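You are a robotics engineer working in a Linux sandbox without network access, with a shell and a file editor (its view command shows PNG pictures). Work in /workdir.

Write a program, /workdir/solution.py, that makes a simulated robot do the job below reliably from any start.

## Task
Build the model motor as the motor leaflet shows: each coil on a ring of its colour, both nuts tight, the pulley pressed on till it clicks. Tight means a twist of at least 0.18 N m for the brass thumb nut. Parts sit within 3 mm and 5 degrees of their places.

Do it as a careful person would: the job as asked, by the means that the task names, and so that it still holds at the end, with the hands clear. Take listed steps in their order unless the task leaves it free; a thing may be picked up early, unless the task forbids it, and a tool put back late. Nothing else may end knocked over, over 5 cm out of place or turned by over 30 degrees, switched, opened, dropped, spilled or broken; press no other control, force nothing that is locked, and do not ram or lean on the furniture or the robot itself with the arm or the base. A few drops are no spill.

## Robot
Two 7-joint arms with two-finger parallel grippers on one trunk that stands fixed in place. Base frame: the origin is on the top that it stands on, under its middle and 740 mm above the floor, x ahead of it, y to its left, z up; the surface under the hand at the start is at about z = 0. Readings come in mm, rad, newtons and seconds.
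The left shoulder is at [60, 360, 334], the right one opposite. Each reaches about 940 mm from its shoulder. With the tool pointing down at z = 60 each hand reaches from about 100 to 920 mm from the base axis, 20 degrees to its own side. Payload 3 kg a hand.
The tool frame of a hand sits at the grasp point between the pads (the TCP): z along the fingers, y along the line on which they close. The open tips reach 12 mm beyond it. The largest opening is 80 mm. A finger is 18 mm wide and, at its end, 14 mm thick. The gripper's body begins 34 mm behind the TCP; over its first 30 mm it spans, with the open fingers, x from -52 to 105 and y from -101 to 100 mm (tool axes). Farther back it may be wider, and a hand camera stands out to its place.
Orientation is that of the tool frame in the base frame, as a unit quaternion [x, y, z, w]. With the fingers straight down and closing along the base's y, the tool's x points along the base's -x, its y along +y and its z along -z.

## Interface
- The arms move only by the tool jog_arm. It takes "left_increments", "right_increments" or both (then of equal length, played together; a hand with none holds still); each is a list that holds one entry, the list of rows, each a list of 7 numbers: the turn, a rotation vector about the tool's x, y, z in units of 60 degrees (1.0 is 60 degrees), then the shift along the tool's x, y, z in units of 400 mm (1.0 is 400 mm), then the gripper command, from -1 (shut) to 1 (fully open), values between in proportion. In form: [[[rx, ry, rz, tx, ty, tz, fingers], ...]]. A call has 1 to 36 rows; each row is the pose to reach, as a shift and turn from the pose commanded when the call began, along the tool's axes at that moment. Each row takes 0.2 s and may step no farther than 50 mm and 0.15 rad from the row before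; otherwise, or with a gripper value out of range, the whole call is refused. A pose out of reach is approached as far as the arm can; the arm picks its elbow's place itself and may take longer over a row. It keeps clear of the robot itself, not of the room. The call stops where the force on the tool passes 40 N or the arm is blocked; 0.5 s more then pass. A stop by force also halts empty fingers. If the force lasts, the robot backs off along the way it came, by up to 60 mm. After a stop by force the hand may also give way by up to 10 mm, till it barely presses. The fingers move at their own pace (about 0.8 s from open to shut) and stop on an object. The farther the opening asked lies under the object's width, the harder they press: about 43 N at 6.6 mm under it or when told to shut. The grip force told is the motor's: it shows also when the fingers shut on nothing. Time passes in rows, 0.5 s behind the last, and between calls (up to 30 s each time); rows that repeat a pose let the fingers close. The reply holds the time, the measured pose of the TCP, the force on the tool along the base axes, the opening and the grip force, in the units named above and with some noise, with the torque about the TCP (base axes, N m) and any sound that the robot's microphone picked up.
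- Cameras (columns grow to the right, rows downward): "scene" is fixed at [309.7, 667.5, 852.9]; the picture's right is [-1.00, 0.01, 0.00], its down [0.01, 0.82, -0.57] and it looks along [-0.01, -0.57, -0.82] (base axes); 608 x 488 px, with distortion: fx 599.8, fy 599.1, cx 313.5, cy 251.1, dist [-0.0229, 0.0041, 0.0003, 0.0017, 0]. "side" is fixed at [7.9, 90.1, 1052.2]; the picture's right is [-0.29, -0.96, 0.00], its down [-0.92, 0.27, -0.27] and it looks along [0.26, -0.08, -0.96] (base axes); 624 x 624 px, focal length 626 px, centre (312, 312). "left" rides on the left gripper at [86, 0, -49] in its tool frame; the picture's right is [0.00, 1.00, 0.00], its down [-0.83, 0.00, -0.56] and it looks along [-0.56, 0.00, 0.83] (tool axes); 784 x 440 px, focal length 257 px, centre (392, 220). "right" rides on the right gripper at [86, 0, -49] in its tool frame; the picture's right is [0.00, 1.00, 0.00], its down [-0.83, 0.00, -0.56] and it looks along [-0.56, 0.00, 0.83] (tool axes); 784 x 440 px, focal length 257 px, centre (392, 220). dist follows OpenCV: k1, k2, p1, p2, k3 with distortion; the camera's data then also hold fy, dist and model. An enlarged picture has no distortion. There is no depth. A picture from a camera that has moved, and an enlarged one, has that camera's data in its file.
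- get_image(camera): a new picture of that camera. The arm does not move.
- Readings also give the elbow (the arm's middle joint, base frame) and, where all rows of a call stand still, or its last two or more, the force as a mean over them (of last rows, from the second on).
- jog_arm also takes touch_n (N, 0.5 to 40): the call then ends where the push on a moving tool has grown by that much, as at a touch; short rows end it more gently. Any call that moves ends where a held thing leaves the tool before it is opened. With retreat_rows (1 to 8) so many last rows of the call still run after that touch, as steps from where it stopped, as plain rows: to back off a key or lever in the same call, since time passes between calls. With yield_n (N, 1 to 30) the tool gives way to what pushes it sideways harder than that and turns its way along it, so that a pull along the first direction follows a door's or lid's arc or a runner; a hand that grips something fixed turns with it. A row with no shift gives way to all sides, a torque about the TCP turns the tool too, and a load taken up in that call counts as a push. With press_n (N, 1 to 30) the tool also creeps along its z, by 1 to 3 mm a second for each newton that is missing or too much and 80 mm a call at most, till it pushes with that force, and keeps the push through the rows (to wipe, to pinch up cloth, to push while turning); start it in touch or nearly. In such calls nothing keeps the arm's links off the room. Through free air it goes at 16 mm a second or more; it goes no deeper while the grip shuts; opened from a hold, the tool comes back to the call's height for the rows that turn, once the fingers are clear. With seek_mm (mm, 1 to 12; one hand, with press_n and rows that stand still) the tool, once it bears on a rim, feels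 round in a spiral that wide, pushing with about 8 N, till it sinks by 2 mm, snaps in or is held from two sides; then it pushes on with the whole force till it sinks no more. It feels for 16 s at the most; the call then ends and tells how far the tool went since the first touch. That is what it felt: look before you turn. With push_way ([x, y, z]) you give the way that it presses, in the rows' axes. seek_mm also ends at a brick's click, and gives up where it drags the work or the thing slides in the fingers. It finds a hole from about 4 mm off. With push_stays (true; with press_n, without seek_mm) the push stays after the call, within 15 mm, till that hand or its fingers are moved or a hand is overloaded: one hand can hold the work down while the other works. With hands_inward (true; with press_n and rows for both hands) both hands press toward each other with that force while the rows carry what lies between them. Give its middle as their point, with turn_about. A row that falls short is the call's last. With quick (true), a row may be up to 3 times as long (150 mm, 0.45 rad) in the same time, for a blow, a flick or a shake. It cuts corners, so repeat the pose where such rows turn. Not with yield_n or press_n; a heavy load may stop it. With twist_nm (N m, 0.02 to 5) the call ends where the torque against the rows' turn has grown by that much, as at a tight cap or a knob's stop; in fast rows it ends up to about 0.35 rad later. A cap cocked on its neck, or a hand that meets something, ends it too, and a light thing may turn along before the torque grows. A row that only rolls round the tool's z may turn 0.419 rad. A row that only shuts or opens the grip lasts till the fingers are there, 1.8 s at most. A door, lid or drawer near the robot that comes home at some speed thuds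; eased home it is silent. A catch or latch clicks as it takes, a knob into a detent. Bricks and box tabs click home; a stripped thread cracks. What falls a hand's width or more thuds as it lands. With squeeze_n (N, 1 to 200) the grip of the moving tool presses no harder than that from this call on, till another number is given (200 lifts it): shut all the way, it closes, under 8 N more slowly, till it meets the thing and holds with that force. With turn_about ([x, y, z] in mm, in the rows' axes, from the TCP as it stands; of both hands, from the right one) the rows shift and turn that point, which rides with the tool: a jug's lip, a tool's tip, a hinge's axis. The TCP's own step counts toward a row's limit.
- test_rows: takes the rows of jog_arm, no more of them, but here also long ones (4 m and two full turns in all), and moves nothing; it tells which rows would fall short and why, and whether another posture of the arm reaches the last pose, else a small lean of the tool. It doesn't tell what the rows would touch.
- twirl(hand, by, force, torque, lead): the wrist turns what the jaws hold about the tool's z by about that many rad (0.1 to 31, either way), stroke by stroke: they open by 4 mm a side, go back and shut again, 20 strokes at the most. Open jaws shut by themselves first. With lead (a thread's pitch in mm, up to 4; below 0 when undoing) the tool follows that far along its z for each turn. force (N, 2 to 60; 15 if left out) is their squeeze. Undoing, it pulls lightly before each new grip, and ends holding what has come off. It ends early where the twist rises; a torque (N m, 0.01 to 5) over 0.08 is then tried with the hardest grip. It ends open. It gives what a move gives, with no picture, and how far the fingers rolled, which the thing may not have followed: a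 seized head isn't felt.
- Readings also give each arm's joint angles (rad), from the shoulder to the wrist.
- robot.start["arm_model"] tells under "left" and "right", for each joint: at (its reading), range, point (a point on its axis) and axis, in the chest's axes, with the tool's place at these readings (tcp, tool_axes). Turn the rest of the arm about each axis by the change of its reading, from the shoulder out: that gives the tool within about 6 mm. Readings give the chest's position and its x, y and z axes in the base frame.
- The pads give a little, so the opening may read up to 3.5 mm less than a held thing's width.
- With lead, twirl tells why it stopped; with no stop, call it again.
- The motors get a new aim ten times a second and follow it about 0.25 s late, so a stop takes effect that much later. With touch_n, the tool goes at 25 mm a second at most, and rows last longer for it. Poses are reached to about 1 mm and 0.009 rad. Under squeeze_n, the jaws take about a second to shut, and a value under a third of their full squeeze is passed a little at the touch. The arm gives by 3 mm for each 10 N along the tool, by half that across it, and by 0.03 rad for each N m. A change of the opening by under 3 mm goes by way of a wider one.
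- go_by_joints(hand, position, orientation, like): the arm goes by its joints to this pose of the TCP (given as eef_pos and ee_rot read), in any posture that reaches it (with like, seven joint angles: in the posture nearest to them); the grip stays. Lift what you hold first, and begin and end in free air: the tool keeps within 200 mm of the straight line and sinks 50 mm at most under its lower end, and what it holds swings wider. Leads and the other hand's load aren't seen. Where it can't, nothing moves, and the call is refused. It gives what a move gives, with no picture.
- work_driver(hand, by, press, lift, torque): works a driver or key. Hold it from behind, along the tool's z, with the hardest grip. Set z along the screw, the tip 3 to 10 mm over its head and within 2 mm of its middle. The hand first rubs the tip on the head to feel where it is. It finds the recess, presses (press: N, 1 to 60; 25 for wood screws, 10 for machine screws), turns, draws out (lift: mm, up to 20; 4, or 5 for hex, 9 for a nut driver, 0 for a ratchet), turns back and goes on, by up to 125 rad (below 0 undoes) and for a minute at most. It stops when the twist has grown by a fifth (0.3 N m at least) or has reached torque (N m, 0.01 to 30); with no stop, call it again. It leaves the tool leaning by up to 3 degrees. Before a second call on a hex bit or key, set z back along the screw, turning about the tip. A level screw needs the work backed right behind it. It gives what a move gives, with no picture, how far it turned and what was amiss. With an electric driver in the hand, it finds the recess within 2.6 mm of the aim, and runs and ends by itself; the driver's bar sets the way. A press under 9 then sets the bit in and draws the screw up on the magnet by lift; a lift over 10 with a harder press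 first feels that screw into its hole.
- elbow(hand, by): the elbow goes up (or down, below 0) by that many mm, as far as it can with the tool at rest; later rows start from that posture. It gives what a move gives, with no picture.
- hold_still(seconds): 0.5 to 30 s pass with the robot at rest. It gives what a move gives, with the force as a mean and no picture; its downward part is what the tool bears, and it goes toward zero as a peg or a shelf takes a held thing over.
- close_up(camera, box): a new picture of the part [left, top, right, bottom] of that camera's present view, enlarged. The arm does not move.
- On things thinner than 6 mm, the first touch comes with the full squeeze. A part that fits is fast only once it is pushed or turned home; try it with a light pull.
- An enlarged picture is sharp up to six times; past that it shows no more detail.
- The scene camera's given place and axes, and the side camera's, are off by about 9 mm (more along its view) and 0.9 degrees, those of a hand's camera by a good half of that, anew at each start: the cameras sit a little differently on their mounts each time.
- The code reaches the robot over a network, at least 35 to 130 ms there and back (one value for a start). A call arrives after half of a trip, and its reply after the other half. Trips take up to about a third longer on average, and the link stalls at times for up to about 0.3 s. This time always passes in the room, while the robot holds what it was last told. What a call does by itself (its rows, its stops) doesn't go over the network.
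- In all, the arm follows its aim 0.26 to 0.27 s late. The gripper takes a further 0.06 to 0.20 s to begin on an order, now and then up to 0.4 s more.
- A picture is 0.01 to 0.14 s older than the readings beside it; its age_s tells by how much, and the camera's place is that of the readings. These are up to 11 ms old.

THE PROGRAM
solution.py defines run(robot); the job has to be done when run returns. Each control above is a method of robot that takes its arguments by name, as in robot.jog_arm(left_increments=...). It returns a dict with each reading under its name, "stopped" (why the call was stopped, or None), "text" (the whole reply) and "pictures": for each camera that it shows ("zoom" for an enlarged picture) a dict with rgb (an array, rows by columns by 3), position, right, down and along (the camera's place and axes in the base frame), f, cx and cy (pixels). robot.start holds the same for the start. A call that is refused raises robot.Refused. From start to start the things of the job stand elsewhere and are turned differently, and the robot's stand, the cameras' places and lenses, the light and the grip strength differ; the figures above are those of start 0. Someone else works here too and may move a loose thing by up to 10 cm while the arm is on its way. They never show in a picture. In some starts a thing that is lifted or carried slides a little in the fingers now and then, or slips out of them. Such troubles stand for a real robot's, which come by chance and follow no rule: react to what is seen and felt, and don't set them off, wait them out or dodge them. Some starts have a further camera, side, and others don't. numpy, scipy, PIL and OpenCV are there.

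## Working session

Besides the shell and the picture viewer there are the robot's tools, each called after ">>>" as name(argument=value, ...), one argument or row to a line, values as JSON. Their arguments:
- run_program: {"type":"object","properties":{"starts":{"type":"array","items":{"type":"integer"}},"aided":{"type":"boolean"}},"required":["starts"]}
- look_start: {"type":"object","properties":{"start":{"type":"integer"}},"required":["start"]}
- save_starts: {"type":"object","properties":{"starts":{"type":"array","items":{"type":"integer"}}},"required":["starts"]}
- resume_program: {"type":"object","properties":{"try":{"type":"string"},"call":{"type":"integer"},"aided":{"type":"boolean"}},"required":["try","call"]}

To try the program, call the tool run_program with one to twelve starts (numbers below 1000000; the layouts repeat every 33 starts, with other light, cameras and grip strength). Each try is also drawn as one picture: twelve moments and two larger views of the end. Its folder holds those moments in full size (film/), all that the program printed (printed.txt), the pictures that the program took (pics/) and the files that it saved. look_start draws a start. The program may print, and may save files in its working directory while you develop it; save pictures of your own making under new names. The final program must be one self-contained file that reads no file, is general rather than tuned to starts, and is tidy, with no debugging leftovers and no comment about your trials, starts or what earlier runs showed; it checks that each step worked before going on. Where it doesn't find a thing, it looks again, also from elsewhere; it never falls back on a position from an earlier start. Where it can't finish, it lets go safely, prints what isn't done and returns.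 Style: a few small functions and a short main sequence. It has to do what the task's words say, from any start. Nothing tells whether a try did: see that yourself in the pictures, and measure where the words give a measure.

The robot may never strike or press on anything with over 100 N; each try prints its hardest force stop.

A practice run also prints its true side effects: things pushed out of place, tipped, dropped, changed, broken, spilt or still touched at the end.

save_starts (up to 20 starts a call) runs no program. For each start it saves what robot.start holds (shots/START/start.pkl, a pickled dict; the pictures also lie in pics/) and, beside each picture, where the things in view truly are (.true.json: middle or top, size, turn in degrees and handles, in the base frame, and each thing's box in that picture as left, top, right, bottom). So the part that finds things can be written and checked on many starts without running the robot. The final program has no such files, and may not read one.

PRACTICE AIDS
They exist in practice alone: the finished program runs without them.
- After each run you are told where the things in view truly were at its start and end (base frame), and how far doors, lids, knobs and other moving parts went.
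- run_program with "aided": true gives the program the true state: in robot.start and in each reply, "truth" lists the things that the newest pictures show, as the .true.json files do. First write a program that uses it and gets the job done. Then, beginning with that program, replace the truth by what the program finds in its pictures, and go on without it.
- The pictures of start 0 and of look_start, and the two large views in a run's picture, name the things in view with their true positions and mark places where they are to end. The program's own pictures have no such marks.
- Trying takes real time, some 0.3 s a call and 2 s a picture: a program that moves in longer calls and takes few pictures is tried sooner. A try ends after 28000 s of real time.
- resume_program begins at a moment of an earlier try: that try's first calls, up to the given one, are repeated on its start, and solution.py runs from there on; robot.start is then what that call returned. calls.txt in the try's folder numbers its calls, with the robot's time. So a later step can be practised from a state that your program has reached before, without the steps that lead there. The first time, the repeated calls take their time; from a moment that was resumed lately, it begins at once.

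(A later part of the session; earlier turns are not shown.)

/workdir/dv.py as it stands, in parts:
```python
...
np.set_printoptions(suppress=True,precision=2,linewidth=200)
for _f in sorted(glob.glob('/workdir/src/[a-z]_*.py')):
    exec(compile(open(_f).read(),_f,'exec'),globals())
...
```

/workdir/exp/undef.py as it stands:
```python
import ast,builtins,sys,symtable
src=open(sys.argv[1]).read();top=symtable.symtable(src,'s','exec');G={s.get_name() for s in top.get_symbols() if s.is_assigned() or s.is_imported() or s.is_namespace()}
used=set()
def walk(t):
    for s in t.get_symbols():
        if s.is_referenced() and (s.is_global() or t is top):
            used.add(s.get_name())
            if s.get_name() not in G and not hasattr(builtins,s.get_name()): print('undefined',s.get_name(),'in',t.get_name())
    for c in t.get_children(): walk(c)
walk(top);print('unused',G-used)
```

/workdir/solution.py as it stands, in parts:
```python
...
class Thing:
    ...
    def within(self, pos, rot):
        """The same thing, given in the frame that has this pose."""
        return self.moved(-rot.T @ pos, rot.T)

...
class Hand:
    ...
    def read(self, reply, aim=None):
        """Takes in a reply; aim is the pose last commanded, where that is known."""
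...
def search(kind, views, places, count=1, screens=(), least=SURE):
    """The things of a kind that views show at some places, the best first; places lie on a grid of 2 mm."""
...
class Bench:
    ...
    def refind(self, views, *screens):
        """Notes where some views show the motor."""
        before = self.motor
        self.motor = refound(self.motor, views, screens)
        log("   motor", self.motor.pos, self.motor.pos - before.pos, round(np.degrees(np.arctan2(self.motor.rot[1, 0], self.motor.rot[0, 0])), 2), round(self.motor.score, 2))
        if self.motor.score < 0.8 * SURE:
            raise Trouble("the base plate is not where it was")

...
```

```bash
cd /workdir && cat src/i_handle.py
```

```text
# ---------------------------------------------------------------- taking and putting down

TILTS = (0, 15, -15, 30, -30, 48, 58)  # at which a hand can work just over the table; the last is a bold one
SPARE = 10.0  # the fingers open so much wider than a part
DETOUR = 200.0  # the cost of putting a part down and taking it anew
HOVER = 22.0  # a held part is looked at this far over the place where it enters
SHORT = {SPACER: 45.0, NUT: 8.3}  # so far over their seats these parts are on their studs, to slide or be turned down
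LEEWAY = {NUT: 9.0, PULLEY: 0.0}  # how far from its seat a part may be seen, if not 3 mm; the pulley has to be heard
NUT_GRIP = 17.5 * UP  # the TCP over a nut's seat while it turns the nut
TIGHT = (0.36, 0.3, 0.24)  # N m; the twists to try on a nut, as weak fingers slip before they reach the first


@dataclass(eq=False)
class Step:
    """A part of the leaflet: its seat on the base plate, and the height of its foot as it begins to enter."""
    kind: Kind
    seat: np.ndarray
    entry: float

    def done(self, motor):
        """The part as it is to sit."""
        return Thing(self.kind, motor.at(self.seat), motor.rot)


def grasps(hand, thing, bold=False):
    """The poses in which a hand could grip a thing; with bold ones the closing fingers shift or turn it a little."""
    kind, skin, plans = thing.kind, thing.skin, []
    level = abs(thing.axis[2]) > 0.96
    lying = kind.small and not level
    length = thing.rot[:, 1] if kind is BRIDGE else thing.axis
    step = (10 if bold else 15) if level and kind is not BRIDGE else 90 if lying and bold else 180
    yaws = np.degrees(np.arctan2(length[1], length[0])) * (step >= 90) + np.arange(0, 360, step)
    offsets = (0, 25, -25, 45, -45) if kind is BRIDGE else (0,)
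    ends = [thing, thing.reversed()] if kind.reversible and not level else [thing]
    shifts = (0, 7, -7, 14, -14, 20, -20) if bold and kind.small else (0,)
    skews = (0, 15, -15, 30, -30) if bold and lying else (0,)
    foot, ledge = skin[:, 2].min(), kind.ledge if thing.axis[2] > 0.96 else 1.5
    for yaw, tilt, offset, end in product(yaws, TILTS[:None if bold else -1], offsets, ends):
        square = pointing(yaw, tilt)
        waist = end.at([0, offset, 7 if kind is ROTOR and thing.axis[2] < 0 else kind.waist])
        waist = thing.middle if abs(square[:, 1] @ thing.axis) > 0.7 else waist
        away = -square @ PAD * (1 + 0.5 * (tilt > 50))
        away[2] = max(away[2], foot + least_height(square, ledge) - waist[2])
        held = end.within(waist + away, square)
        for shift, skew in product(shifts, skews):
            rot = turn("z", skew) @ square
            pos = waist + turn("z", skew) @ away + shift * rot[:, 1]
            width = kind.width if kind is ROTOR else round(2 * abs((skin - pos) @ rot[:, 1]).max())
            cost = 0.2 * (abs(tilt) * level + abs(offset)) + abs(shift) + 0.5 * abs(skew) + 2 * (hand.pos[2] > 350)
            way_out = 50 * unit(UP - rot[:, 2] * kind.small) if bold else 90 * UP
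            plans.append(Plan(hand, pos, rot, pos + way_out, cost, opening=width + (6 if bold else SPARE),
                              thing=thing, held=held))
    return [plan for plan in plans if plan.opening <= 80 and (kind.small or plan.room(skin) > 1)]


def placing(hand, held, goal, rise):
    """The pose of a hand that brings what it holds to a goal."""
    rot = goal.rot @ held.rot.T
    pos = goal.pos - rot @ held.pos
    return Plan(hand, pos, rot, pos + rise * UP, opening=held.span + 5, thing=goal, held=held)


def placings(bench, hand, held, q, step):
    """The ways in which a hand could bring what it holds from a posture to its seat, the cheapest first."""
    goal, cloud = step.done(bench.motor), bench.cloud()
    plans = [placing(hand, held, replace(goal, rot=goal.rot @ turn("z", yaw)), step.entry - step.seat[2] + HOVER)
             for yaw in range(0, 360, 180 if step.kind is BRIDGE else 15)]
    return reachable(with_room(plans, cloud), cloud, holding=q)


def leans(held):
    """How far from upright a held thing would be at each tilt of the hand."""
    return np.array([angle(pointing(0, tilt) @ held.axis, UP) for tilt in TILTS])


def possible_grasps(bench, thing, cloud, bold):
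    plans = [plan for hand in bench.hands for plan in grasps(hand, thing, bold)]
    return reachable(with_room(plans, cloud), cloud, (0, 1, -1))


def grasp_plans(bench, step, things, bold):
    """The ways to take one of some things for a step; the best are those from which it can go straight to its seat."""
    plans, onward = [], {}
    for thing in things:
        plans += possible_grasps(bench, thing, bench.cloud(thing), bold)
    for plan in plans:
        key = plan.hand, wrist(plan.q), *np.round(np.r_[plan.held.axis * 20, plan.held.pos / 4])
        if key not in onward:
            ways = bench.ranked(placings(bench, plan.hand, plan.held, plan.q, step))
            onward[key] = ways[0].cost if ways else DETOUR + 3 * leans(plan.held).min()
        plan.cost += onward[key]
    return sorted(plans, key=lambda plan: plan.cost)


def free_shifts(bench, thing, lengths):
    """The level shifts of some lengths by which a thing would meet nothing."""
    cloud, skin = bench.cloud(thing), thing.skin
    hindrances, side = KDTree(cloud[cloud[:, 2] > skin[:, 2].min() + 3]), thing.rot[:, abs(thing.rot[2]).argmin()]
    for yaw in range(0, 360, 90 if thing.shape.blocks else 30):
        way = turn("z", yaw) @ unit(side * [1, 1, 0])
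        for length in lengths:
            if hindrances.query(skin[::3] + np.linspace(10, length, 12)[:, None, None] * way)[0].min() < 4:
                break
            yield length * way


def pushes(bench, thing, shift, after):
    """The ways in which shut fingers could shift a thing, given the grasps that would be possible after it."""
    cloud, skin, way, plans = bench.cloud(thing), thing.skin, unit(shift), []
    start = thing.middle * [1, 1, 0] + (((skin - thing.middle) @ way).min() - 22) * way + skin[:, 2].min() * UP
    for hand, yaw, tilt in product(bench.hands, range(0, 360, 45), (0, 30, -30, 48, 58)) if after else ():
        rot = pointing(np.degrees(np.arctan2(way[1], way[0])) + yaw, tilt)
        pos, stroke = start - rot @ PAD * [1, 1, 0] + least_height(rot, 2.5) * UP, shift + 10 * way
        cost = after[0].cost + 30 / len(after) + 0.1 * (np.linalg.norm(shift) + abs(tilt)) + 5 * (yaw % 90 > 0)
        plan = Plan(hand, pos, rot, pos + 60 * UP, cost, opening=0.0, stroke=stroke)
        plans += [plan] if replace(plan, pos=pos + stroke, over=plan.over + stroke).room(cloud) > 2 else []
    return reachable(with_room(plans, bench.cloud()), bench.cloud())


def nudge(bench, thing):
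    """Pushes a part that no hand can grip out into the open, or else the stand a little away from it."""
    plans, stand = [], bench.stand
    for shift in free_shifts(bench, thing, (25, 50, 80, 120, 170)[:None if thing.kind is BRIDGE else 3]):
        plans += pushes(bench, thing, shift, possible_grasps(bench, thing.moved(shift), bench.cloud(thing), False))
    for shift in free_shifts(bench, stand, [30]) if stand and not plans else ():
        if gap(stand.pos + shift, bench.stand_place) < 38 and shift @ (stand.pos - thing.pos) > 0:
            cloud = np.vstack([bench.cloud(thing, stand), stand.skin + shift])
            plans += pushes(bench, stand, shift, possible_grasps(bench, thing, cloud, True))
    plan = bench.arrive(plans)
    if plan:
        log("   nudge", plan.hand.side, plan.pos, plan.rot[:, 2].round(2).tolist(), plan.stroke)
        plan.hand.ease(plan.pos, plan.rot)
        plan.hand.jog(plan.pos + plan.stroke, step=10, touch_n=10)
        plan.hand.jog(plan.hand.aim[0] - 5 * unit(plan.stroke) + 60 * UP, step=20)


def close_look(bench, hand, thing):
    """Notes how the hand's camera shows a loose thing from close by."""
    view = look(hand, thing.middle, 2.2 * np.ptp(thing.skin, axis=0).max() + 60)
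    screens = [bench.motor, bench.stand] if bench.stand else [bench.motor]
    if thing.kind.small:
        seen = examined(thing.kind, thing.middle * [1, 1, 0] + thing.skin[:, 2].min() * UP, [view], screens)
    else:
        seen = settled(thing, [view], 3.0, screens)
    dump("close", [view], guess=thing, found=[seen], screens=screens)
    log("   close look", thing.kind.name, seen.middle - thing.middle, round(angle(seen.axis, UP)), round(seen.score, 2))
    if seen.score < 0.85 * SURE:
        raise Trouble("it is no longer where it was")
    thing.pos, thing.rot, thing.score = seen.pos, seen.rot, seen.score


def fetch(bench, step, things):
    """Takes one of some things for a step, and tells which hand holds it."""
    if not things:
        raise Trouble("it is not to be seen")
    things = [thing for thing in things if thing.score > SURE] or things
    for _ in range(3):
        for bold in (False, True):
            if plan := bench.arrive(grasp_plans(bench, step, things, bold)):
                break
        else:
            nudge(bench, things[0])
            raise Trouble("no hand gets at it")
        log("   plan", plan.hand.side, "bold" * bold, "tilt", round(np.degrees(np.arcsin(plan.rot[2, 0]))), "cost", round(plan.cost), "open", plan.opening, plan.thing.middle, "wrist", wrist(plan.q))
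        hand, thing = plan.hand, plan.thing
        hand.ease(plan.short(40), plan.rot)
        close_look(bench, hand, thing)
        aim = min(grasps(hand, thing, bold), key=plan.apart)
        if plan.apart(aim) < 12:
            break
        hand.jog(plan.over)
    else:
        raise Trouble("it does not look the same twice")
    hand.go(aim.short(25), aim.rot)
    hand.ease(aim.pos, aim.rot)
    hand.fingers(0)
    if not -4.5 < hand.width - aim.held.span < 1.5:
        raise Trouble("the fingers did not close on it")
    held = aim.held.moved(hand.rot.T @ (aim.pos - hand.pos) * [1, 0, 1])
    hand.ease(aim.short(15), aim.rot)
    bench.loose.remove(thing)
    hand.held = held
    hand.jog(aim.over, step=20)
    return hand


def free_spots(bench, centre, reach):
    """Places on the table about a centre; those that are roomy, near the motor and far from the shoulders come first."""
    spots = grid(centre * [1, 1, 0], reach, 30)
    spots = spots[(spots[:, 0] > 40) & (spots[:, 0] < 510) & (abs(spots[:, 1]) < 680)]
    room = np.minimum(KDTree(bench.cloud()[:, :2]).query(spots[:, :2])[0], 100)
    cramp = sum(np.maximum(400 - gap(spots, hand.chain.shoulder), 0) for hand in bench.hands)
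    merits = room - 0.5 * cramp - 0.05 * gap(spots, bench.motor.pos)
    marks = [Thing(BUSH, spot, score=merit) for spot, merit in zip(spots[room > 40], merits[room > 40])]
    return [mark.pos for mark in apart(marks, 55)]


def handy_spots(bench, step):
    """A few free spots from which the part of a step could be taken straight to its seat."""
    return list(islice((spot for spot in free_spots(bench, bench.motor.pos * [1, 0.7, 0], 330) if any(
        plan.cost < DETOUR for plan in grasp_plans(bench, step, [Thing(step.kind, spot)], False))), 4))


def set_down(bench, hand, wished=()):
    """Puts a held part on the table, as nearly upright as the hand can, and on a spot wished for if it can."""
    held, plans, cloud = hand.held, [], bench.cloud()
    near = [spot for spot in free_spots(bench, hand.pos, 240) if gap(spot, hand.chain.shoulder) < 380 or not wrist(hand.q)]
    spots, others = [*wished, *free_spots(bench, bench.motor.pos * [1, 0.7, 0], 330)[:6], *near[:6]], KDTree(cloud)
    for (rank, spot), (tilt, lean) in product(enumerate(spots), zip(TILTS, leans(held))):
        for yaw in range(0, 360, 30) if lean < leans(held).min() + 20 else ():
            rot = pointing(yaw, tilt)
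            pos = spot - rot @ held.middle * [1, 1, 0]
            pos[2] = max(0.5 - (held.skin @ rot[2]).min(), least_height(rot))
            cost = 3 * rank + 30 * (rank >= len(wished)) + 2 * lean + 0.1 * abs(tilt)
            if others.query(held.moved(pos, rot).skin[::3])[0].min() > 10:
                plans.append(Plan(hand, pos, rot, pos + 80 * UP, cost, opening=held.span + SPARE))
    plan = bench.arrive(reachable(with_room(plans, cloud, 8), cloud, holding=hand.q))
    if not plan:
        raise Trouble("there is nowhere to put it down")
    hand.jog(plan.pos, plan.rot, step=10, touch_n=4)
    left = held.moved(hand.pos, hand.rot)
    hand.release()
    hand.jog(plan.pos + 40 * UP)
    poses = [pose.moved(left.middle * [1, 1, 0]) for pose in resting(left.kind, left.kind.tilts)]
    bench.loose.append(min(poses, key=lambda pose: cdist(pose.skin[::3], left.skin).min(1).mean()))
    close_look(bench, hand, bench.loose[-1])
    hand.jog(plan.over)


# ---------------------------------------------------------------- putting parts on the motor

def in_hand(hand):
    """The held part in the tool frame, as the hand's camera shows it; between the pads it can slide down and swing."""
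    held, pad, across = hand.held.moved(hand.pos, hand.rot), hand.pos + hand.rot @ PAD, hand.rot[:, 1]
    view, found = look(hand, held.middle, 2 * np.ptp(held.skin, axis=0).max() + 50), []
    axes = np.c_[np.cross(across, UP), across, UP]
    for swings, rises in (([0], [0]), ([0], range(-25, 7)), (np.linspace(-0.7, 0.7, 14), range(-24, 7, 2))):
        shifts = np.array(list(product((-1.5, 0, 1.5), (-1, 0, 1), rises))) @ axes.T
        guess = best(placed(held.moved(-pad).moved(pad, spin(a * across)), view, shifts) for a in swings)
        found.append(fit(guess, [view], [0.5, 0.5, 1, 0.01, 0.03, 0.01], scales(held, [view], 1.0), axes))
    seen = max(found, key=lambda thing: thing.score - 0.08 * found.index(thing))
    new = seen.within(hand.pos, hand.rot)
    dump("hand", [view], guess=held, found=[seen])
    log("   in hand", new.pos - hand.held.pos, np.degrees(Rotation.from_matrix(new.rot @ hand.held.rot.T).as_rotvec()), [round(float(f.score), 2) for f in found], "at", new.pos)
    if seen.score < 0.6 * SURE:
        raise Trouble("the camera does not show it between the fingers")
    return seen.within(hand.pos, hand.rot)


def line_up(bench, hand, step):
    """Brings the held part over its seat, by sight; gives the pose that seats it, or None if there is no way."""
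    for _ in range(4):
        plan = bench.arrive(placings(bench, hand, hand.held, hand.q, step))
        if not plan:
            return None
        goal = plan.thing.within(bench.motor.pos, bench.motor.rot)
        hand.held = in_hand(hand)
        bench.refind([look(hand)], hand.held.moved(hand.pos, hand.rot))
        aim = placing(hand, hand.held, goal.moved(bench.motor.pos, bench.motor.rot), plan.over[2] - plan.pos[2])
        if plan.apart(aim) < 8:
            return aim
    raise Trouble("it does not stay over its seat")


def lower(hand, aim, enough):
    """Lowers a part, feeling for the way in if it catches; True if it gets to within enough of its seat."""
    hand.jog(aim.pos - 6 * UP, aim.rot, step=5, touch_n=5)
    log("   depth", hand.pos - aim.pos)
    for _ in range(2):
        if hand.pos[2] > aim.pos[2] + enough:
            hand.jog(rest=3, press_n=12, seek_mm=3, push_way=(-hand.rot[2]).tolist())
            log("   SEEK depth", hand.pos - aim.pos)
    return hand.pos[2] < aim.pos[2] + enough


def free_roll(hand, pos, cloud, way):
    """How far a hand can roll one way (1 or -1) about a place, in rad."""
    chain, boxes, by = hand.chain, hand_boxes(NUT.width + SPARE), 0.0
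    sense = way * np.sign(chain.axes[6] @ chain.tool[:, 2])
    left = (chain.high[6] - hand.q[6] if sense > 0 else hand.q[6] - chain.low[6]) - 0.6
    while by < left and clearance(pos, hand.rot @ spin(way * (by + 0.2) * UP), boxes, cloud) > 3:
        by += 0.2
    return way * by


def stroke(hand, pos, cloud, twist):
    """Turns the nut under a hand on, fast with a light grip or firmly for a tight twist; True if it meets that twist."""
    hand.roll(free_roll(hand, pos, cloud, -1))
    hand.go(pos, swing(hand.rot[:, 2], -UP) @ hand.rot)
    hand.fingers(0, 200 if twist in TIGHT else 15)
    if abs(hand.width - NUT.width) > 4.5:
        raise Trouble("the fingers did not close on it")
    hand.jog(pos - UP)
    by = free_roll(hand, pos, cloud, 1)
    reply = hand.roll(min(by, 0.8), 0.04, twist_nm=twist) if twist in TIGHT else hand.roll(by, twist_nm=twist)
    log("   stroke", twist, round(by, 1), reply["stopped"] and reply["stopped"][:20], hand.pos - pos)
    hand.fingers(NUT.width + SPARE)
    return "torque grew" in str(reply["stopped"])


def tighten(bench, attempt, step):
    """Turns a nut that sits on its stud down until it is tight."""
    if attempt:
        look_round(bench, attempt, [])
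    pos, cloud = step.done(bench.motor).at(NUT_GRIP), bench.cloud()
    plans = [Plan(hand, pos, pointing(yaw), pos + 25 * UP, opening=NUT.width + SPARE)
             for hand in bench.hands for yaw in range(0, 360, 15)]
    plan = bench.arrive(reachable(with_room(plans, cloud, 3), cloud, (0, 1, -1)))
    if not plan:
        raise Trouble("no hand gets at it")
    hand = plan.hand
    bench.refind([look(hand)])
    pos, cloud = step.done(bench.motor).at(NUT_GRIP), bench.cloud()
    hand.go(pos + 25 * UP, plan.rot)
    hand.ease(pos, plan.rot)
    if not any(stroke(hand, pos, cloud, 0.1) and any(stroke(hand, pos, cloud, twist) for twist in TIGHT) for _ in range(24)):
        raise Trouble("it does not get tight")
    hand.jog(pos + 25 * UP, step=15)
    if not sits(bench, [look(hand)], step, 3.0):
        raise Trouble("it is not down on the bridge")


def press_on(hand, aim):
    """Presses the pulley on, harder and harder; True once it clicks."""
    replies = [hand.jog(aim.pos - 3 * UP, aim.rot, step=5, touch_n=6)]
    for options in ({"press_n": 12, "seek_mm": 3}, {"press_n": 20}, {"press_n": 28}):
        log("   depth", hand.pos - aim.pos)
        if not any("snap" in reply["text"] for reply in replies):
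            replies.append(hand.jog(rest=4, push_way=(-hand.rot[2]).tolist(), **options))
    return any("snap" in reply["text"] for reply in replies)


def put_on(bench, hand, step):
    """Puts the held part on the motor and lets go; False if the part is still in the hand."""
    for _ in range(3):
        aim = line_up(bench, hand, step)
        if not aim:
            break
        hand.go(aim.over - (HOVER - 4) * UP, aim.rot)
        if press_on(hand, aim) if step.kind is PULLEY else lower(hand, aim, SHORT.get(step.kind, 2)):
            hand.release(5)
            hand.jog(hand.aim[0] + 45 * UP, step=25)
            return True
        hand.jog(hand.aim[0] + (aim.over - hand.pos)[2] * UP, step=15)
    return False


def sits(bench, views, step, within):
    """Whether some views show the part of a step on its seat; one that is stuck above it is noted as loose."""
    bench.refind(views, step.done(bench.motor))
    goal, heights = step.done(bench.motor), np.arange(step.entry - step.seat[2] + 2)[:, None] * UP
    seated, stuck = (fit(guess, views, [0.7, 0.7, 0.7, lean, lean, 0.005], scales(goal, views, 1.5), screens=[bench.motor])
                     for guess, lean in ((goal, 0.02), (placed(goal, views[0], heights, [bench.motor]), 0.05)))
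    seen = stuck if stuck.score > seated.score + 0.1 else seated
    dump("sits", views, guess=goal, found=[seen], screens=[bench.motor])
    log("   sits", seen.pos - goal.pos, round(angle(seen.axis, UP), 1), round(seated.score, 2), round(stuck.score, 2))
    if seen.score < 0.8 * SURE:
        return False
    bench.loose = [thing for thing in bench.loose if gap(thing.middle, seen.middle) > 10 or thing.kind is not step.kind]
    if np.linalg.norm(seen.middle - goal.middle) >= within or angle(seen.axis, UP) > 5:
        bench.loose.append(seen)
        return False
    return True
```

```bash
cd /workdir && cat src/j_main.py src/dev.py exp/full.py ed.py tr.sh
```

```text
# ---------------------------------------------------------------- the job

def leaflet(rings):
    """The steps of the leaflet in their order, given the colours of the rings."""
    coils = [Step(COILS[tint], core + 20 * UP, 46) for tint in ("red", "yellow", "blue")
             for core, own in zip(CORES, rings) if own == tint]
    return [Step(BUSH, 12 * UP, 20), *coils, Step(ROTOR, 14 * UP, 30),
            *(Step(SPACER, stud + 20 * UP, 100) for stud in STUDS), Step(BRIDGE, 80 * UP, 118), Step(BUSH, 82 * UP, 118),
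            *(Step(NUT, stud + 90 * UP, 100) for stud in STUDS), Step(PULLEY, 106 * UP, 118)]


def free_hands(bench):
    """Puts down what a hand holds, and lifts the hands out of the work."""
    for hand in bench.hands:
        try:
            if hand.held:
                set_down(bench, hand)
        except Trouble as trouble:
            print(f"putting a part down: {trouble}")
            if hand.held:
                hand.held = None
                hand.jog(hand.aim[0] * [1, 1, 0], step=10, touch_n=4)
        if hand.pos[2] < 170 or not hand.opening:
            hand.fingers(hand.width + SPARE)
        if hand.pos[2] < 170:
            hand.jog(hand.aim[0] * [1, 1, 0] + 170 * UP, step=20, touch_n=15)


def shut_in(bench, thing, steps):
    """True if a hand gets at a small part now, and hardly at all once the motor stands beside it."""
    if not thing.kind.small or gap(thing.pos, bench.motor.pos) > 240:
        return False
    later = np.vstack([bench.cloud(*bench.loose)] + [step.done(bench.motor).skin for step in steps])
    return not possible_grasps(bench, thing, later, False) and (
        len(possible_grasps(bench, thing, bench.cloud(thing), True)) > 2 * len(possible_grasps(bench, thing, later, True)))


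def make_room(bench, attempt, steps):
    """Moves those parts out into the open that the growing motor would shut in."""
    if attempt:
        look_round(bench, attempt, [])
    for thing in list(bench.loose):
        if shut_in(bench, thing, steps):
            log("   shut in", thing.kind.name, thing.middle)
            step = next(step for step in steps if step.kind is thing.kind)
            set_down(bench, fetch(bench, step, [thing]), handy_spots(bench, step))


def try_step(bench, step):
    """Fetches a part, turns it over on the table as often as it needs, and puts it on the motor."""
    for _ in range(4):
        hand = fetch(bench, step, bench.parts(step.kind))
        if put_on(bench, hand, step):
            if step.kind is PULLEY or sits(bench, [look(hand)], step, LEEWAY.get(step.kind, 3.0)):
                return
            raise Trouble("it is not on its seat")
        set_down(bench, hand, handy_spots(bench, step))
    raise Trouble("it does not go on")


def there_already(bench, step):
    """True if a part for a step is missing from the table and turns out to be on its seat, a nut on its thread."""
    goal = step.done(bench.motor)
    elsewhere = sum(gap(thing.middle, goal.middle) > 15 and thing.score > SURE + 0.06 for thing in bench.parts(step.kind))
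    if elsewhere >= bench.wanted.count(step.kind):
        return False
    views = near_views(bench, bench.hands, goal.middle, (0, 0))
    return bool(views) and sits(bench, views, step, LEEWAY.get(step.kind, 3.0))


def carry_out(bench, attempt, step):
    """Does one step; after a mishap it first looks round again."""
    if attempt:
        look_round(bench, attempt, [step.done(bench.motor)])
    if not (attempt and there_already(bench, step)):
        try_step(bench, step)
    bench.add(step.kind, step.seat)


def withdraw(bench, attempt):
    free_hands(bench)
    if not all([bench.park(hand) for hand in bench.hands]):
        raise Trouble("an arm does not get away")


def persist(bench, name, action, *details):
    """Tries an action until it works; after each mishap the hands are freed."""
    for attempt in range(8):
        try:
            if attempt:
                free_hands(bench)
            return action(bench, attempt, *details)
        except (Trouble, bench.hands[0].robot.Refused, ValueError, IndexError, cv2.error) as trouble:
            print(f"{name}, attempt {attempt + 1}: {trouble}")
            log("TROUBLE", trouble, "" if isinstance(trouble, Trouble) else __import__("traceback").format_exc())
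            bench.failed += [bench.last] if bench.last else []
    raise Trouble(f"{name} did not work")


def run(robot):
    bench = Bench(robot)
    try:
        steps = leaflet(persist(bench, "looking over the table", survey))
        with suppress(Trouble):
            persist(bench, "making room", make_room, steps)
        for step in steps:
            log("=====", step.kind.name, robot.n)
            persist(bench, f"putting on the {step.kind.name}", carry_out, step)
            if step.kind is NUT:
                persist(bench, "tightening the nut", tighten, step)
        print("The motor is built.")
    except Trouble as trouble:
        print(f"Stopped: {trouble}. Not on the motor: {', '.join(kind.name for kind in bench.wanted)}.")
    with suppress(Trouble):
        persist(bench, "clearing the hands", withdraw)

# ---- development only
import time as _time
_LOG = open("log.txt", "w")
np.set_printoptions(suppress=True, precision=1, linewidth=200)
def log(*a):
    print(*a, file=_LOG, flush=True)
class Spy:
    def __init__(self, robot):
        self._r = robot; self.start = robot.start; self.Refused = robot.Refused; self.n = 0; self.k = 0; self.t = 0
    def __getattr__(self, name):
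        def call(**kw):
            side = kw.get("hand") or kw.get("camera") or ("left" if "left_increments" in kw else "right")
            args = {k: v for k, v in kw.items() if not k.endswith("increments") and k not in ("hand", "camera", "like", "orientation", "position")}
            self.n += 1
            try:
                r = getattr(self._r, name)(**kw)
            except self.Refused as e:
                self.n -= 1
                log(f"  #{self.n} {name} {side} REFUSED {e}", np.round(kw.get("position", 0)), np.round(kw.get("like", 0), 2).tolist()); raise
            if isinstance(r, str): log("STR", r); return r
            extra = [l for l in r["text"].split("\n") if not l.startswith(("left_", "right_", "chest", "time_s", "left joints", "right joints", "head", "taken")) and "has an f" not in l and "stops so far" not in l]
            extra = [l.replace("the force on the tool changed by as much as was asked; the commanded pose now lies on the row's line, as far along as the tool got", "TOUCH") for l in extra]
            if name == "test_rows":
                if "every row" not in r["text"]: log(f"  #{self.n} test {side[0]}", "NO CLEAR" if "no clear" in r["text"] else "other posture", len(kw[side + "_increments"][0]), *__import__("re").findall(r"\((row[^;]*);", r["text"])[:1])
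            elif "time_s" in r:
                rows = kw.get(side + "_increments")
                d = np.array(rows[0][-1][3:6]) * 400 if rows else ""
                dq = f"dq {abs(np.array(kw['like']) - r[side + '_joint angles']).max():.2f}" if "like" in kw else ""
                log(f"  #{self.n} t{r['time_s']} {name} {side[0]} {d} {args or ''} -> {r[side + '_eef_pos']} F{r[side + '_contact_force']} T{r[side + '_wrist_torque'][2]} w{r[side + '_width']} g{r[side + '_grip_force']} {dq}", extra or "")
            else:
                for p in r["pictures"].values(): p["call"] = self.k; self.k += 1
                log(f"  #{self.n} {name} {side[0]} {args or ''} pic {self.k - 1}", extra or "")
            return r
        return call
import pickle as _pickle
_DUMPS = []
def dump(tag, views, **things):
    def plain(x):
        return [plain(y) for y in x] if isinstance(x, (list, tuple)) else (x.kind.name, x.pos, x.rot, x.score, (x.shape.rods, x.shape.blocks, x.shape.circles))
    _DUMPS.append((tag, [dict(call=v.call, place=v.place, tool=v.tool, width=v.width, mount=v.hand.mount.copy(), white=v.hand.white, side=v.hand.side) for v in views], {k: plain(t) for k, t in things.items()}))
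    _pickle.dump(_DUMPS, open("dumps.pkl", "wb"))
_init = View.__init__
def _spy_init(self, picture, hand):
    _init(self, picture, hand); self.call = picture.get("call"); self.width = hand.width
View.__init__ = _spy_init

class Enough(BaseException):
    pass
_log, _troubles = log, [0]
def log(*a):
    if a[0] == "=====": a = (*a, "wall", _time.strftime("%H:%M:%S"))
    _log(*a)
    if a[0] == "TROUBLE":
        _troubles[0] += 1
        if _troubles[0] >= MAX_TROUBLES: raise Enough()
MAX_TROUBLES = 8
_survey = survey
def survey(bench, attempt):
    rings = _survey(bench, attempt)
    _pickle.dump((bench.surroundings, (bench.motor.pos, bench.motor.rot), (bench.stand.pos, bench.stand.rot), [(f.kind.name, f.pos, f.rot) for f in bench.loose]), open("bench.pkl", "wb"))
    log("survey", len(bench.loose), [(t.kind.name, round(t.score, 2)) for t in bench.things() if t.score < 0.56], [h.mount[:3] for h in bench.hands])
    return rings
_run = run
def run(robot):
    import traceback
    log("begin wall", _time.strftime("%H:%M:%S"))
    try:
        _run(Spy(robot))
    except Enough:
        print("ENOUGH")
    except Exception:
        log(traceback.format_exc()); raise
    log("cpu", _time.process_time(), "wall", _time.strftime("%H:%M:%S"))
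def sub(f,a,b):
    f=[x for x in __import__('glob').glob('/workdir/src/*.py') if x.split('/')[-1].startswith(f+'_')][0] if len(f)==1 else f
    s=open(f).read();assert s.count(a)==1,(f,a,s.count(a));open(f,'w').write(s.replace(a,b))
def between(f,a,b,new):
    f=[x for x in __import__('glob').glob('/workdir/src/*.py') if x.split('/')[-1].startswith(f+'_')][0] if len(f)==1 else f
    s=open(f).read();i=s.index(a);j=s.index(b,i+1) if b else len(s);open(f,'w').write(s[:i]+new+s[j:])
#!/bin/bash
# tr.sh RUN [before] : lines before each trouble
grep -v "get_image\|close_up" /workdir/runs/$1/log.txt | grep -B${2:-6} "TROUBLE" | sed "s/the commanded pose is now the measured one//" | cut -c1-${3:-250}
```

```bash
cd /workdir && cp -r src /tmp/src_037 && grep -v '^  #' runs/037_start265/log.txt | sed -n '/===== bridge/,/===== nut/p' | cut -c1-200 | head -90
```

```text
===== bridge 404 wall 06:54:16
   nudge left [445.7  75.5  14.5] [0.0, 0.0, -1.0] [ 11.9 129.5   0. ]
TROUBLE no hand gets at it 
   plan left  tilt 0 cost 22 open 42.0 [468.9 318.7   5. ] wrist 0
   close look bridge [ 0.1 -0.2 -0. ] 0 0.81
TROUBLE it slipped out of the fingers 
   plan right  tilt 0 cost 36 open 42.0 [416.9 147.5   5. ] wrist 0
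   close look bridge [-0.2 -0.4  0. ] 0 0.79
   in hand [-0.5 -0.   0.2] [-0.  -0.   0.1] [0.7, 0.79, 0.7] at [44.4 -0.  13.4]
   motor [315.2  31.   -0.2] [-0.  -0.3  0. ] -0.09 0.84
   depth [-0.2  0.4  0. ]
   motor [314.8  30.8  -0.2] [-0.5 -0.1 -0. ] -0.08 0.77
   sits [-0.1  0.4  0.6] 0.3 0.77 0.78
===== bush 564 wall 06:57:21
   plan left  tilt 30 cost 42 open 34.0 [ 299.6 -100.7    9. ] wrist 0
   close look bush [-0.6  1.4  0. ] 180 0.74
   plan left  tilt -30 cost 523 open 34.0 [299.  -99.3   9. ] wrist 0
   close look bush [1.5 0.5 0. ] 180 0.63
TROUBLE the hand did not get all the way 
   plan left  tilt 30 cost 43 open 34.0 [ 299.5 -100.6    9. ] wrist 0
   close look bush [-1.1  3.  -0. ] 0 0.66
TROUBLE the fingers did not close on it 
   plan left  tilt 30 cost 41 open 34.0 [ 300.3 -101.6    9. ] wrist 0
   close look bush [-0.6  1.2  0. ] 180 0.74
   plan right  tilt -30 cost 540 open 34.0 [ 299.7 -100.4    9. ] wrist 1
   close look bush [-0.8 -1.2  0. ] 180 0.61
   poor route right [ 297.5 -103.   107. ] [ 151.3 -109.5  102.3] [] [1.8, 0.02, -0.89, 2.74, 2.6, 0.14, -2.72] [-0.94, 1.25, 1.29, 2.79, 2.32, -0.28, -1.02]
   poor route right [ 297.5 -103.   107. ] [ 91.3 -49.5 102.3] [] [1.8, 0.02, -0.89, 2.74, 2.6, 0.14, -2.72] [-0.56, 0.96, 1.33, 2.84, 2.39, 0.14, -0.77]
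   close look bush [-7.5 -8.2 -0. ] 90 0.51
   poor route right [  93.9 -107.4  101.6] [ 150. -750.  380.] [] [-0.59, 1.35, 1.24, 2.63, 2.46, -0.56, -1.34] [-1.4, -0.49, 0.05, 2.44, 0.03, 1.19, -1.37]
   RETREAT right [  93.9 -107.4  101.6] [128.1 -55.1 125.8] 0
   poor route right [127.7 -55.1 126.1] [ 150. -750.  380.] [1429, 658, 221, 182] [-0.75, 0.95, 1.48, 2.87, 2.33, 0.07, -0.63] [-1.4, -0.49, 0.05, 2.44, 0.03, 1.19, -1.37]
   plan left  tilt -30 cost 230 open 34.0 [  80.2 -110.9   11.8] wrist 0
   close look bush [ 1.6 -2.4 -0. ] 90 0.8
   poor route left [  77.6 -115.9  106.4] [150. 750. 380.] [316, 96, 316, 316, 316, 316, 276] [1.05, 0.48, 0.58, 2.1, -0.52, 1.19, -3.26] [-1.4, -0.49, 0.05, 2.43, 0.03, 1.19, -1.37]
   poor route right [ 149.6 -750.1  379.8] [  79.1 -111.7  105.7] [1190, 1190] [-1.41, -0.49, 0.06, 2.43, 0.03, 1.2, -1.36] [0.77, 0.1, 0.27, 2.79, -2.4, -0.35, -2.3]
   plan right  tilt 15 cost 392 open 34.0 [  81.9 -113.3   11.8] wrist -1
   close look bush [-1.4 -1.7  0. ] 90 0.82
   close look bush [-6.7 10.4 -0. ] 90 0.83
   poor route right [  78.5 -113.4  101.8] [ 150. -750.  380.] [] [-0.19, 0.84, 0.62, 2.67, -2.47, -0.5, -2.92] [-1.4, -0.49, 0.05, 2.44, 0.03, 1.19, -1.37]
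   RETREAT right [  78.5 -113.4  101.8] [ 269.8 -100.   145.4] 0
   poor route right [  78.5 -113.4  101.8] [ 150. -750.  380.] [] [-0.19, 0.84, 0.62, 2.67, -2.47, -0.5, -2.92] [-1.3, -0.49, -0.04, 2.44, -0.02, 1.19, -0.02]
   RETREAT right [  78.5 -113.4  101.8] [ 378.7 -199.8  184.3] 0
   poor route right [  78.5 -113.4  101.8] [ 150. -750.  380.] [] [-0.19, 0.84, 0.62, 2.67, -2.47, -0.5, -2.92] [-1.45, -0.49, 0.1, 2.44, 0.05, 1.19, 1.23]
   RETREAT right [  78.5 -113.4  101.8] [ 377.1 -323.   223.8] 0
   RETREAT right [  78.5 -113.4  101.8] [ 375.7 -447.   262.7] 0
   poor route right [  78.  -113.2  141.4] [ 150. -750.  380.] [] [-0.26, 0.72, 0.74, 2.73, -2.46, -0.57, -2.83] [-1.4, -0.49, 0.05, 2.44, 0.03, 1.19, -1.37]
   RETREAT right [  78.  -113.2  141.4] [ 262.8 -598.4  341.6] 0
   plan left  tilt 0 cost 398 open 34.0 [  71.5 -103.2   11.8] wrist 0
   close look bush [ 0.4  0.3 -0. ] 90 0.81
   close look bush [2.  1.6 0. ] 63 0.73
   plan right  tilt 0 cost 224 open 34.0 [437.5 292.6  10.9] wrist 0
   close look bush [-0.2  0.6 -0. ] 63 0.76
   close look bush [ 0.3 -0.5  0. ] 0 0.81
TROUBLE it does not go on 
   plan right  tilt 30 cost 33 open 34.0 [435.7 291.3   9. ] wrist 0
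   close look bush [ 0.1 -0.5  0. ] 0 0.77
TROUBLE it slipped out of the fingers 
   plan left  tilt 30 cost 34 open 34.0 [435.9 290.8   9. ] wrist 0
   close look bush [-0.3  0.3  0. ] 0 0.78
   in hand [-0.   0.7 -0.4] [-0.2  0.1 -0.1] [0.72, 0.72, 0.58] at [-10.7   0.7  21.7]
   motor [314.9  30.8  -0.1] [-0.3  0.  -0. ] -0.11 0.77
   depth [ 0.4 -0.1  0.5]
   motor [314.9  30.4  -0.1] [-0.1 -0.3 -0. ] -0.1 0.76
   sits [ 0.5 -0.2  0.2] 0.3 0.74 0.74
===== nut 1045 wall 07:13:13
```

```bash
cd /workdir && cat > final.py <<'EOF'
"""Builds the tidy solution.py from src/ (drops the development lines)."""
import ast, glob, re, sys
text = "\n\n\n".join(open(f).read().strip("\n") for f in sorted(glob.glob("/workdir/src/[a-z]_*.py"))) + "\n"
def is_dev(node):
    if isinstance(node, ast.Expr) and isinstance(node.value, ast.Call) and getattr(node.value.func, "id", "") in ("log", "dump"):
        return True
    return isinstance(node, ast.If) and all(map(is_dev, node.body)) and not node.orelse
drop = set()
for node in ast.walk(ast.parse(text)):
    if is_dev(node):
        drop |= set(range(node.lineno, node.end_lineno + 1))
lines = [l for k, l in enumerate(text.split("\n"), 1) if k not in drop and l.strip() not in ("before = self.motor", "new = seen.within(hand.pos, hand.rot)")]
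text = re.sub(r"\n{4,}", "\n\n\n", "\n".join(lines))
ast.parse(text)
assert not re.search(r"(?<![.\w])(log|dump)\(", text)
open(sys.argv[1] if len(sys.argv) > 1 else "/workdir/solution.py", "w").write(text)
print(text.count("\n"), "lines, longest", max(map(len, text.split("\n"))))
EOF
python3 final.py /tmp/final_try.py && python3 exp/undef.py /tmp/final_try.py; awk 'length>120{c++} END{print c" lines over 120"}' /tmp/final_try.py; python3 -m pyflakes /tmp/final_try.py 2>&1 | head
```

```text
1694 lines, longest 127
unused {'run'}
24 lines over 120
python3.13: No module named pyflakes
```

```bash
cd /workdir && grep -v "get_image\|close_up" runs/037_start265/log.txt | sed -n '/===== bush 564/,$p' | grep -B7 -m1 "TROUBLE" | cut -c1-260; echo; grep -v "get_image\|close_up" runs/037_start265/log.txt | sed -n '/===== bush 564/,$p' | grep -B8 "did not close" | cut -c1-260; awk 'length>120{print NR": "length": "$0}' /tmp/final_try.py
```

```text
  #582 t649.3 go_by_joints l   -> [297.7, -100.9, 149.9] F[-0.7, 0.8, 0.2] T-0.04 w33.9 g0.0 dq 0.01 
  #583 t650.4 go_by_joints l   -> [297.6, -100.9, 106.7] F[-0.3, -0.6, 0.3] T-0.02 w33.9 g0.1 dq 0.02 
   plan left  tilt -30 cost 523 open 34.0 [299.  -99.3   9. ] wrist 0
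  #585 t653.1 jog_arm l [25.   0.  43.3] {'touch_n': 8} -> [298.3, -101.1, 56.2] F[1.2, -0.1, -0.2] T0.01 w33.9 g0.0  
   close look bush [1.5 0.5 0. ] 180 0.63
  #587 t654.5 go_by_joints l   -> [299.5, -100.6, 41.5] F[0.5, -0.8, -0.6] T-0.02 w33.9 g0.1 dq 0.04 
  #588 t656.1 jog_arm l [12.5  0.  21.7] {'touch_n': 8} -> [300.1, -100.8, 27.4] F[-0.3, -0.4, 1.3] T0.02 w33.9 g0.0  ['stopped in row 3 (left hand): TOUCH']
TROUBLE the hand did not get all the way 

  #656 t723.1 go_by_joints l   -> [386.5, 149.9, 181.5] F[0.0, 0.7, 0.0] T0.01 w34.5 g0.0 dq 0.31 
  #657 t725.3 go_by_joints l   -> [299.2, -101.6, 115.2] F[-0.2, 0.4, 0.1] T0.0 w34.5 g0.1 dq 0.02 
   plan left  tilt 30 cost 43 open 34.0 [ 299.5 -100.6    9. ] wrist 0
  #659 t728.0 jog_arm l [-25.    0.   43.3] {'touch_n': 8} -> [299.5, -101.6, 65.1] F[-0.2, 0.4, 1.0] T0.05 w34.5 g0.0  
   close look bush [-1.1  3.  -0. ] 0 0.66
  #661 t729.4 go_by_joints l   -> [298.9, -99.0, 50.2] F[0.0, 0.2, 0.0] T0.03 w34.5 g0.1 dq 0.03 
  #662 t731.0 jog_arm l [-12.5   0.   21.7] {'touch_n': 8} -> [298.5, -98.4, 24.4] F[-1.0, -0.2, -0.2] T0.02 w34.5 g0.0  
  #663 t732.4 jog_arm l [0. 0. 0.] {'squeeze_n': 200} -> [298.9, -98.6, 25.6] F[1.7, -0.5, 2.5] T0.0 w14.6 g39.8  
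TROUBLE the fingers did not close on it 
92: 121:         return Shape(tuple((a + x, b + y, r, low + z, top + z) for x, y, z in places for a, b, r, low, top in self.rods),
109: 126:             face, fine = (np.array(list(product(np.linspace(-a, a, int(a / k) + 1), np.linspace(-b, b, int(b / k) + 1), [0])))
167: 122: BOBBIN = turned((5.4, 0.9), (6.3, 0), (15, 0.35), (15, 2.3), (14.2, 2.8), (14.2, 21.3), (15, 21.5), (15, 23.5), (6.3, 24),
171: 122: BUSH = Kind("bush", turned((4.2, 1), (5.4, 0), (6.8, 0), (7.8, 1), (7.8, 8), (11.8, 8), (11.8, 17), (10.9, 18), (5.4, 18),
411: 122:         """Goes to a pose by the joints, which is the most exact way, or else straight; False if it does not get there."""
479: 127:     pedestal = Shape(((-35, 0, 95, 0, 30), (0, 0, 80, 0, 34), (0, 0, 103, 34, 90), (0, 0, 96, 90, 270), (0, 0, 120, 270, 400)))
528: 121:     """The room to spare as the joints go evenly from posture to posture, and how cramped the way is between its ends."""
531: 121:     rooms = np.array([min(hand.room_at(p, r, cloud), arm_clearance(j, cloud) + 10) for p, r, j in zip(pos, rot, joints)])
594: 124:     stops = [stop for stop in zip(*hand.chain.forward(lifts)[:2], lifts) if stop[0][2] > hand.pos[2] + 40 and not hand.held]
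745: 121:     """For the outline's points: how far off the nearest edge is (pixels), its weight, and the pull per mm of a shift."""
750: 121:     contrast, along = view.across(pixels[:, None] + steps[:, None] * shrink * normals[:, None], normals[:, None], shrink)
780: 121:     scores, lengths = np.transpose([np.hstack(agreement(thing, v, np.zeros((1, 3)), sizes[-1], screens)) for v in views])
970: 122:     rough = [placed(pose.moved(place), views[0], grid(np.zeros(3), 10, 1), screens) for pose in resting(kind, kind.tilts)]
989: 123:                 found.append(examined(kind, thing.pos, own, screens) if kind.small else settled(thing, own, size, screens))
1006: 122:         change = robust_step(rows[:, :12], rows[:, 12], rows[:, 13], [50, 50, 0, 0, 0, 0.2] + [4] * 3 + [0.008] * 3, gone)
1224: 122:         poses = [Thing(motor.kind, np.zeros(3), turn("z", yaw) @ motor.rot) for yaw in np.linspace(-reach, reach, 17) / 4]
1414: 121:     """Places on the table about a centre; those that are roomy, near the motor and far from the shoulders come first."""
1433: 123:     near = [spot for spot in free_spots(bench, hand.pos, 240) if gap(spot, hand.chain.shoulder) < 380 or not wrist(hand.q)]
1508: 121:     """Turns the nut under a hand on, fast with a light grip or firmly for a tight twist; True if it meets that twist."""
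1536: 125:     if not any(stroke(hand, pos, cloud, 0.1) and any(stroke(hand, pos, cloud, twist) for twist in TIGHT) for _ in range(24)):
1571: 123:     seated, stuck = (fit(guess, views, [0.7, 0.7, 0.7, lean, lean, 0.005], scales(goal, views, 1.5), screens=[bench.motor])
1590: 121:             *(Step(SPACER, stud + 20 * UP, 100) for stud in STUDS), Step(BRIDGE, 80 * UP, 118), Step(BUSH, 82 * UP, 118),
1617: 123:         len(possible_grasps(bench, thing, bench.cloud(thing), True)) > 2 * len(possible_grasps(bench, thing, later, True)))
1645: 122:     elsewhere = sum(gap(thing.middle, goal.middle) > 15 and thing.score > SURE + 0.06 for thing in bench.parts(step.kind))
```

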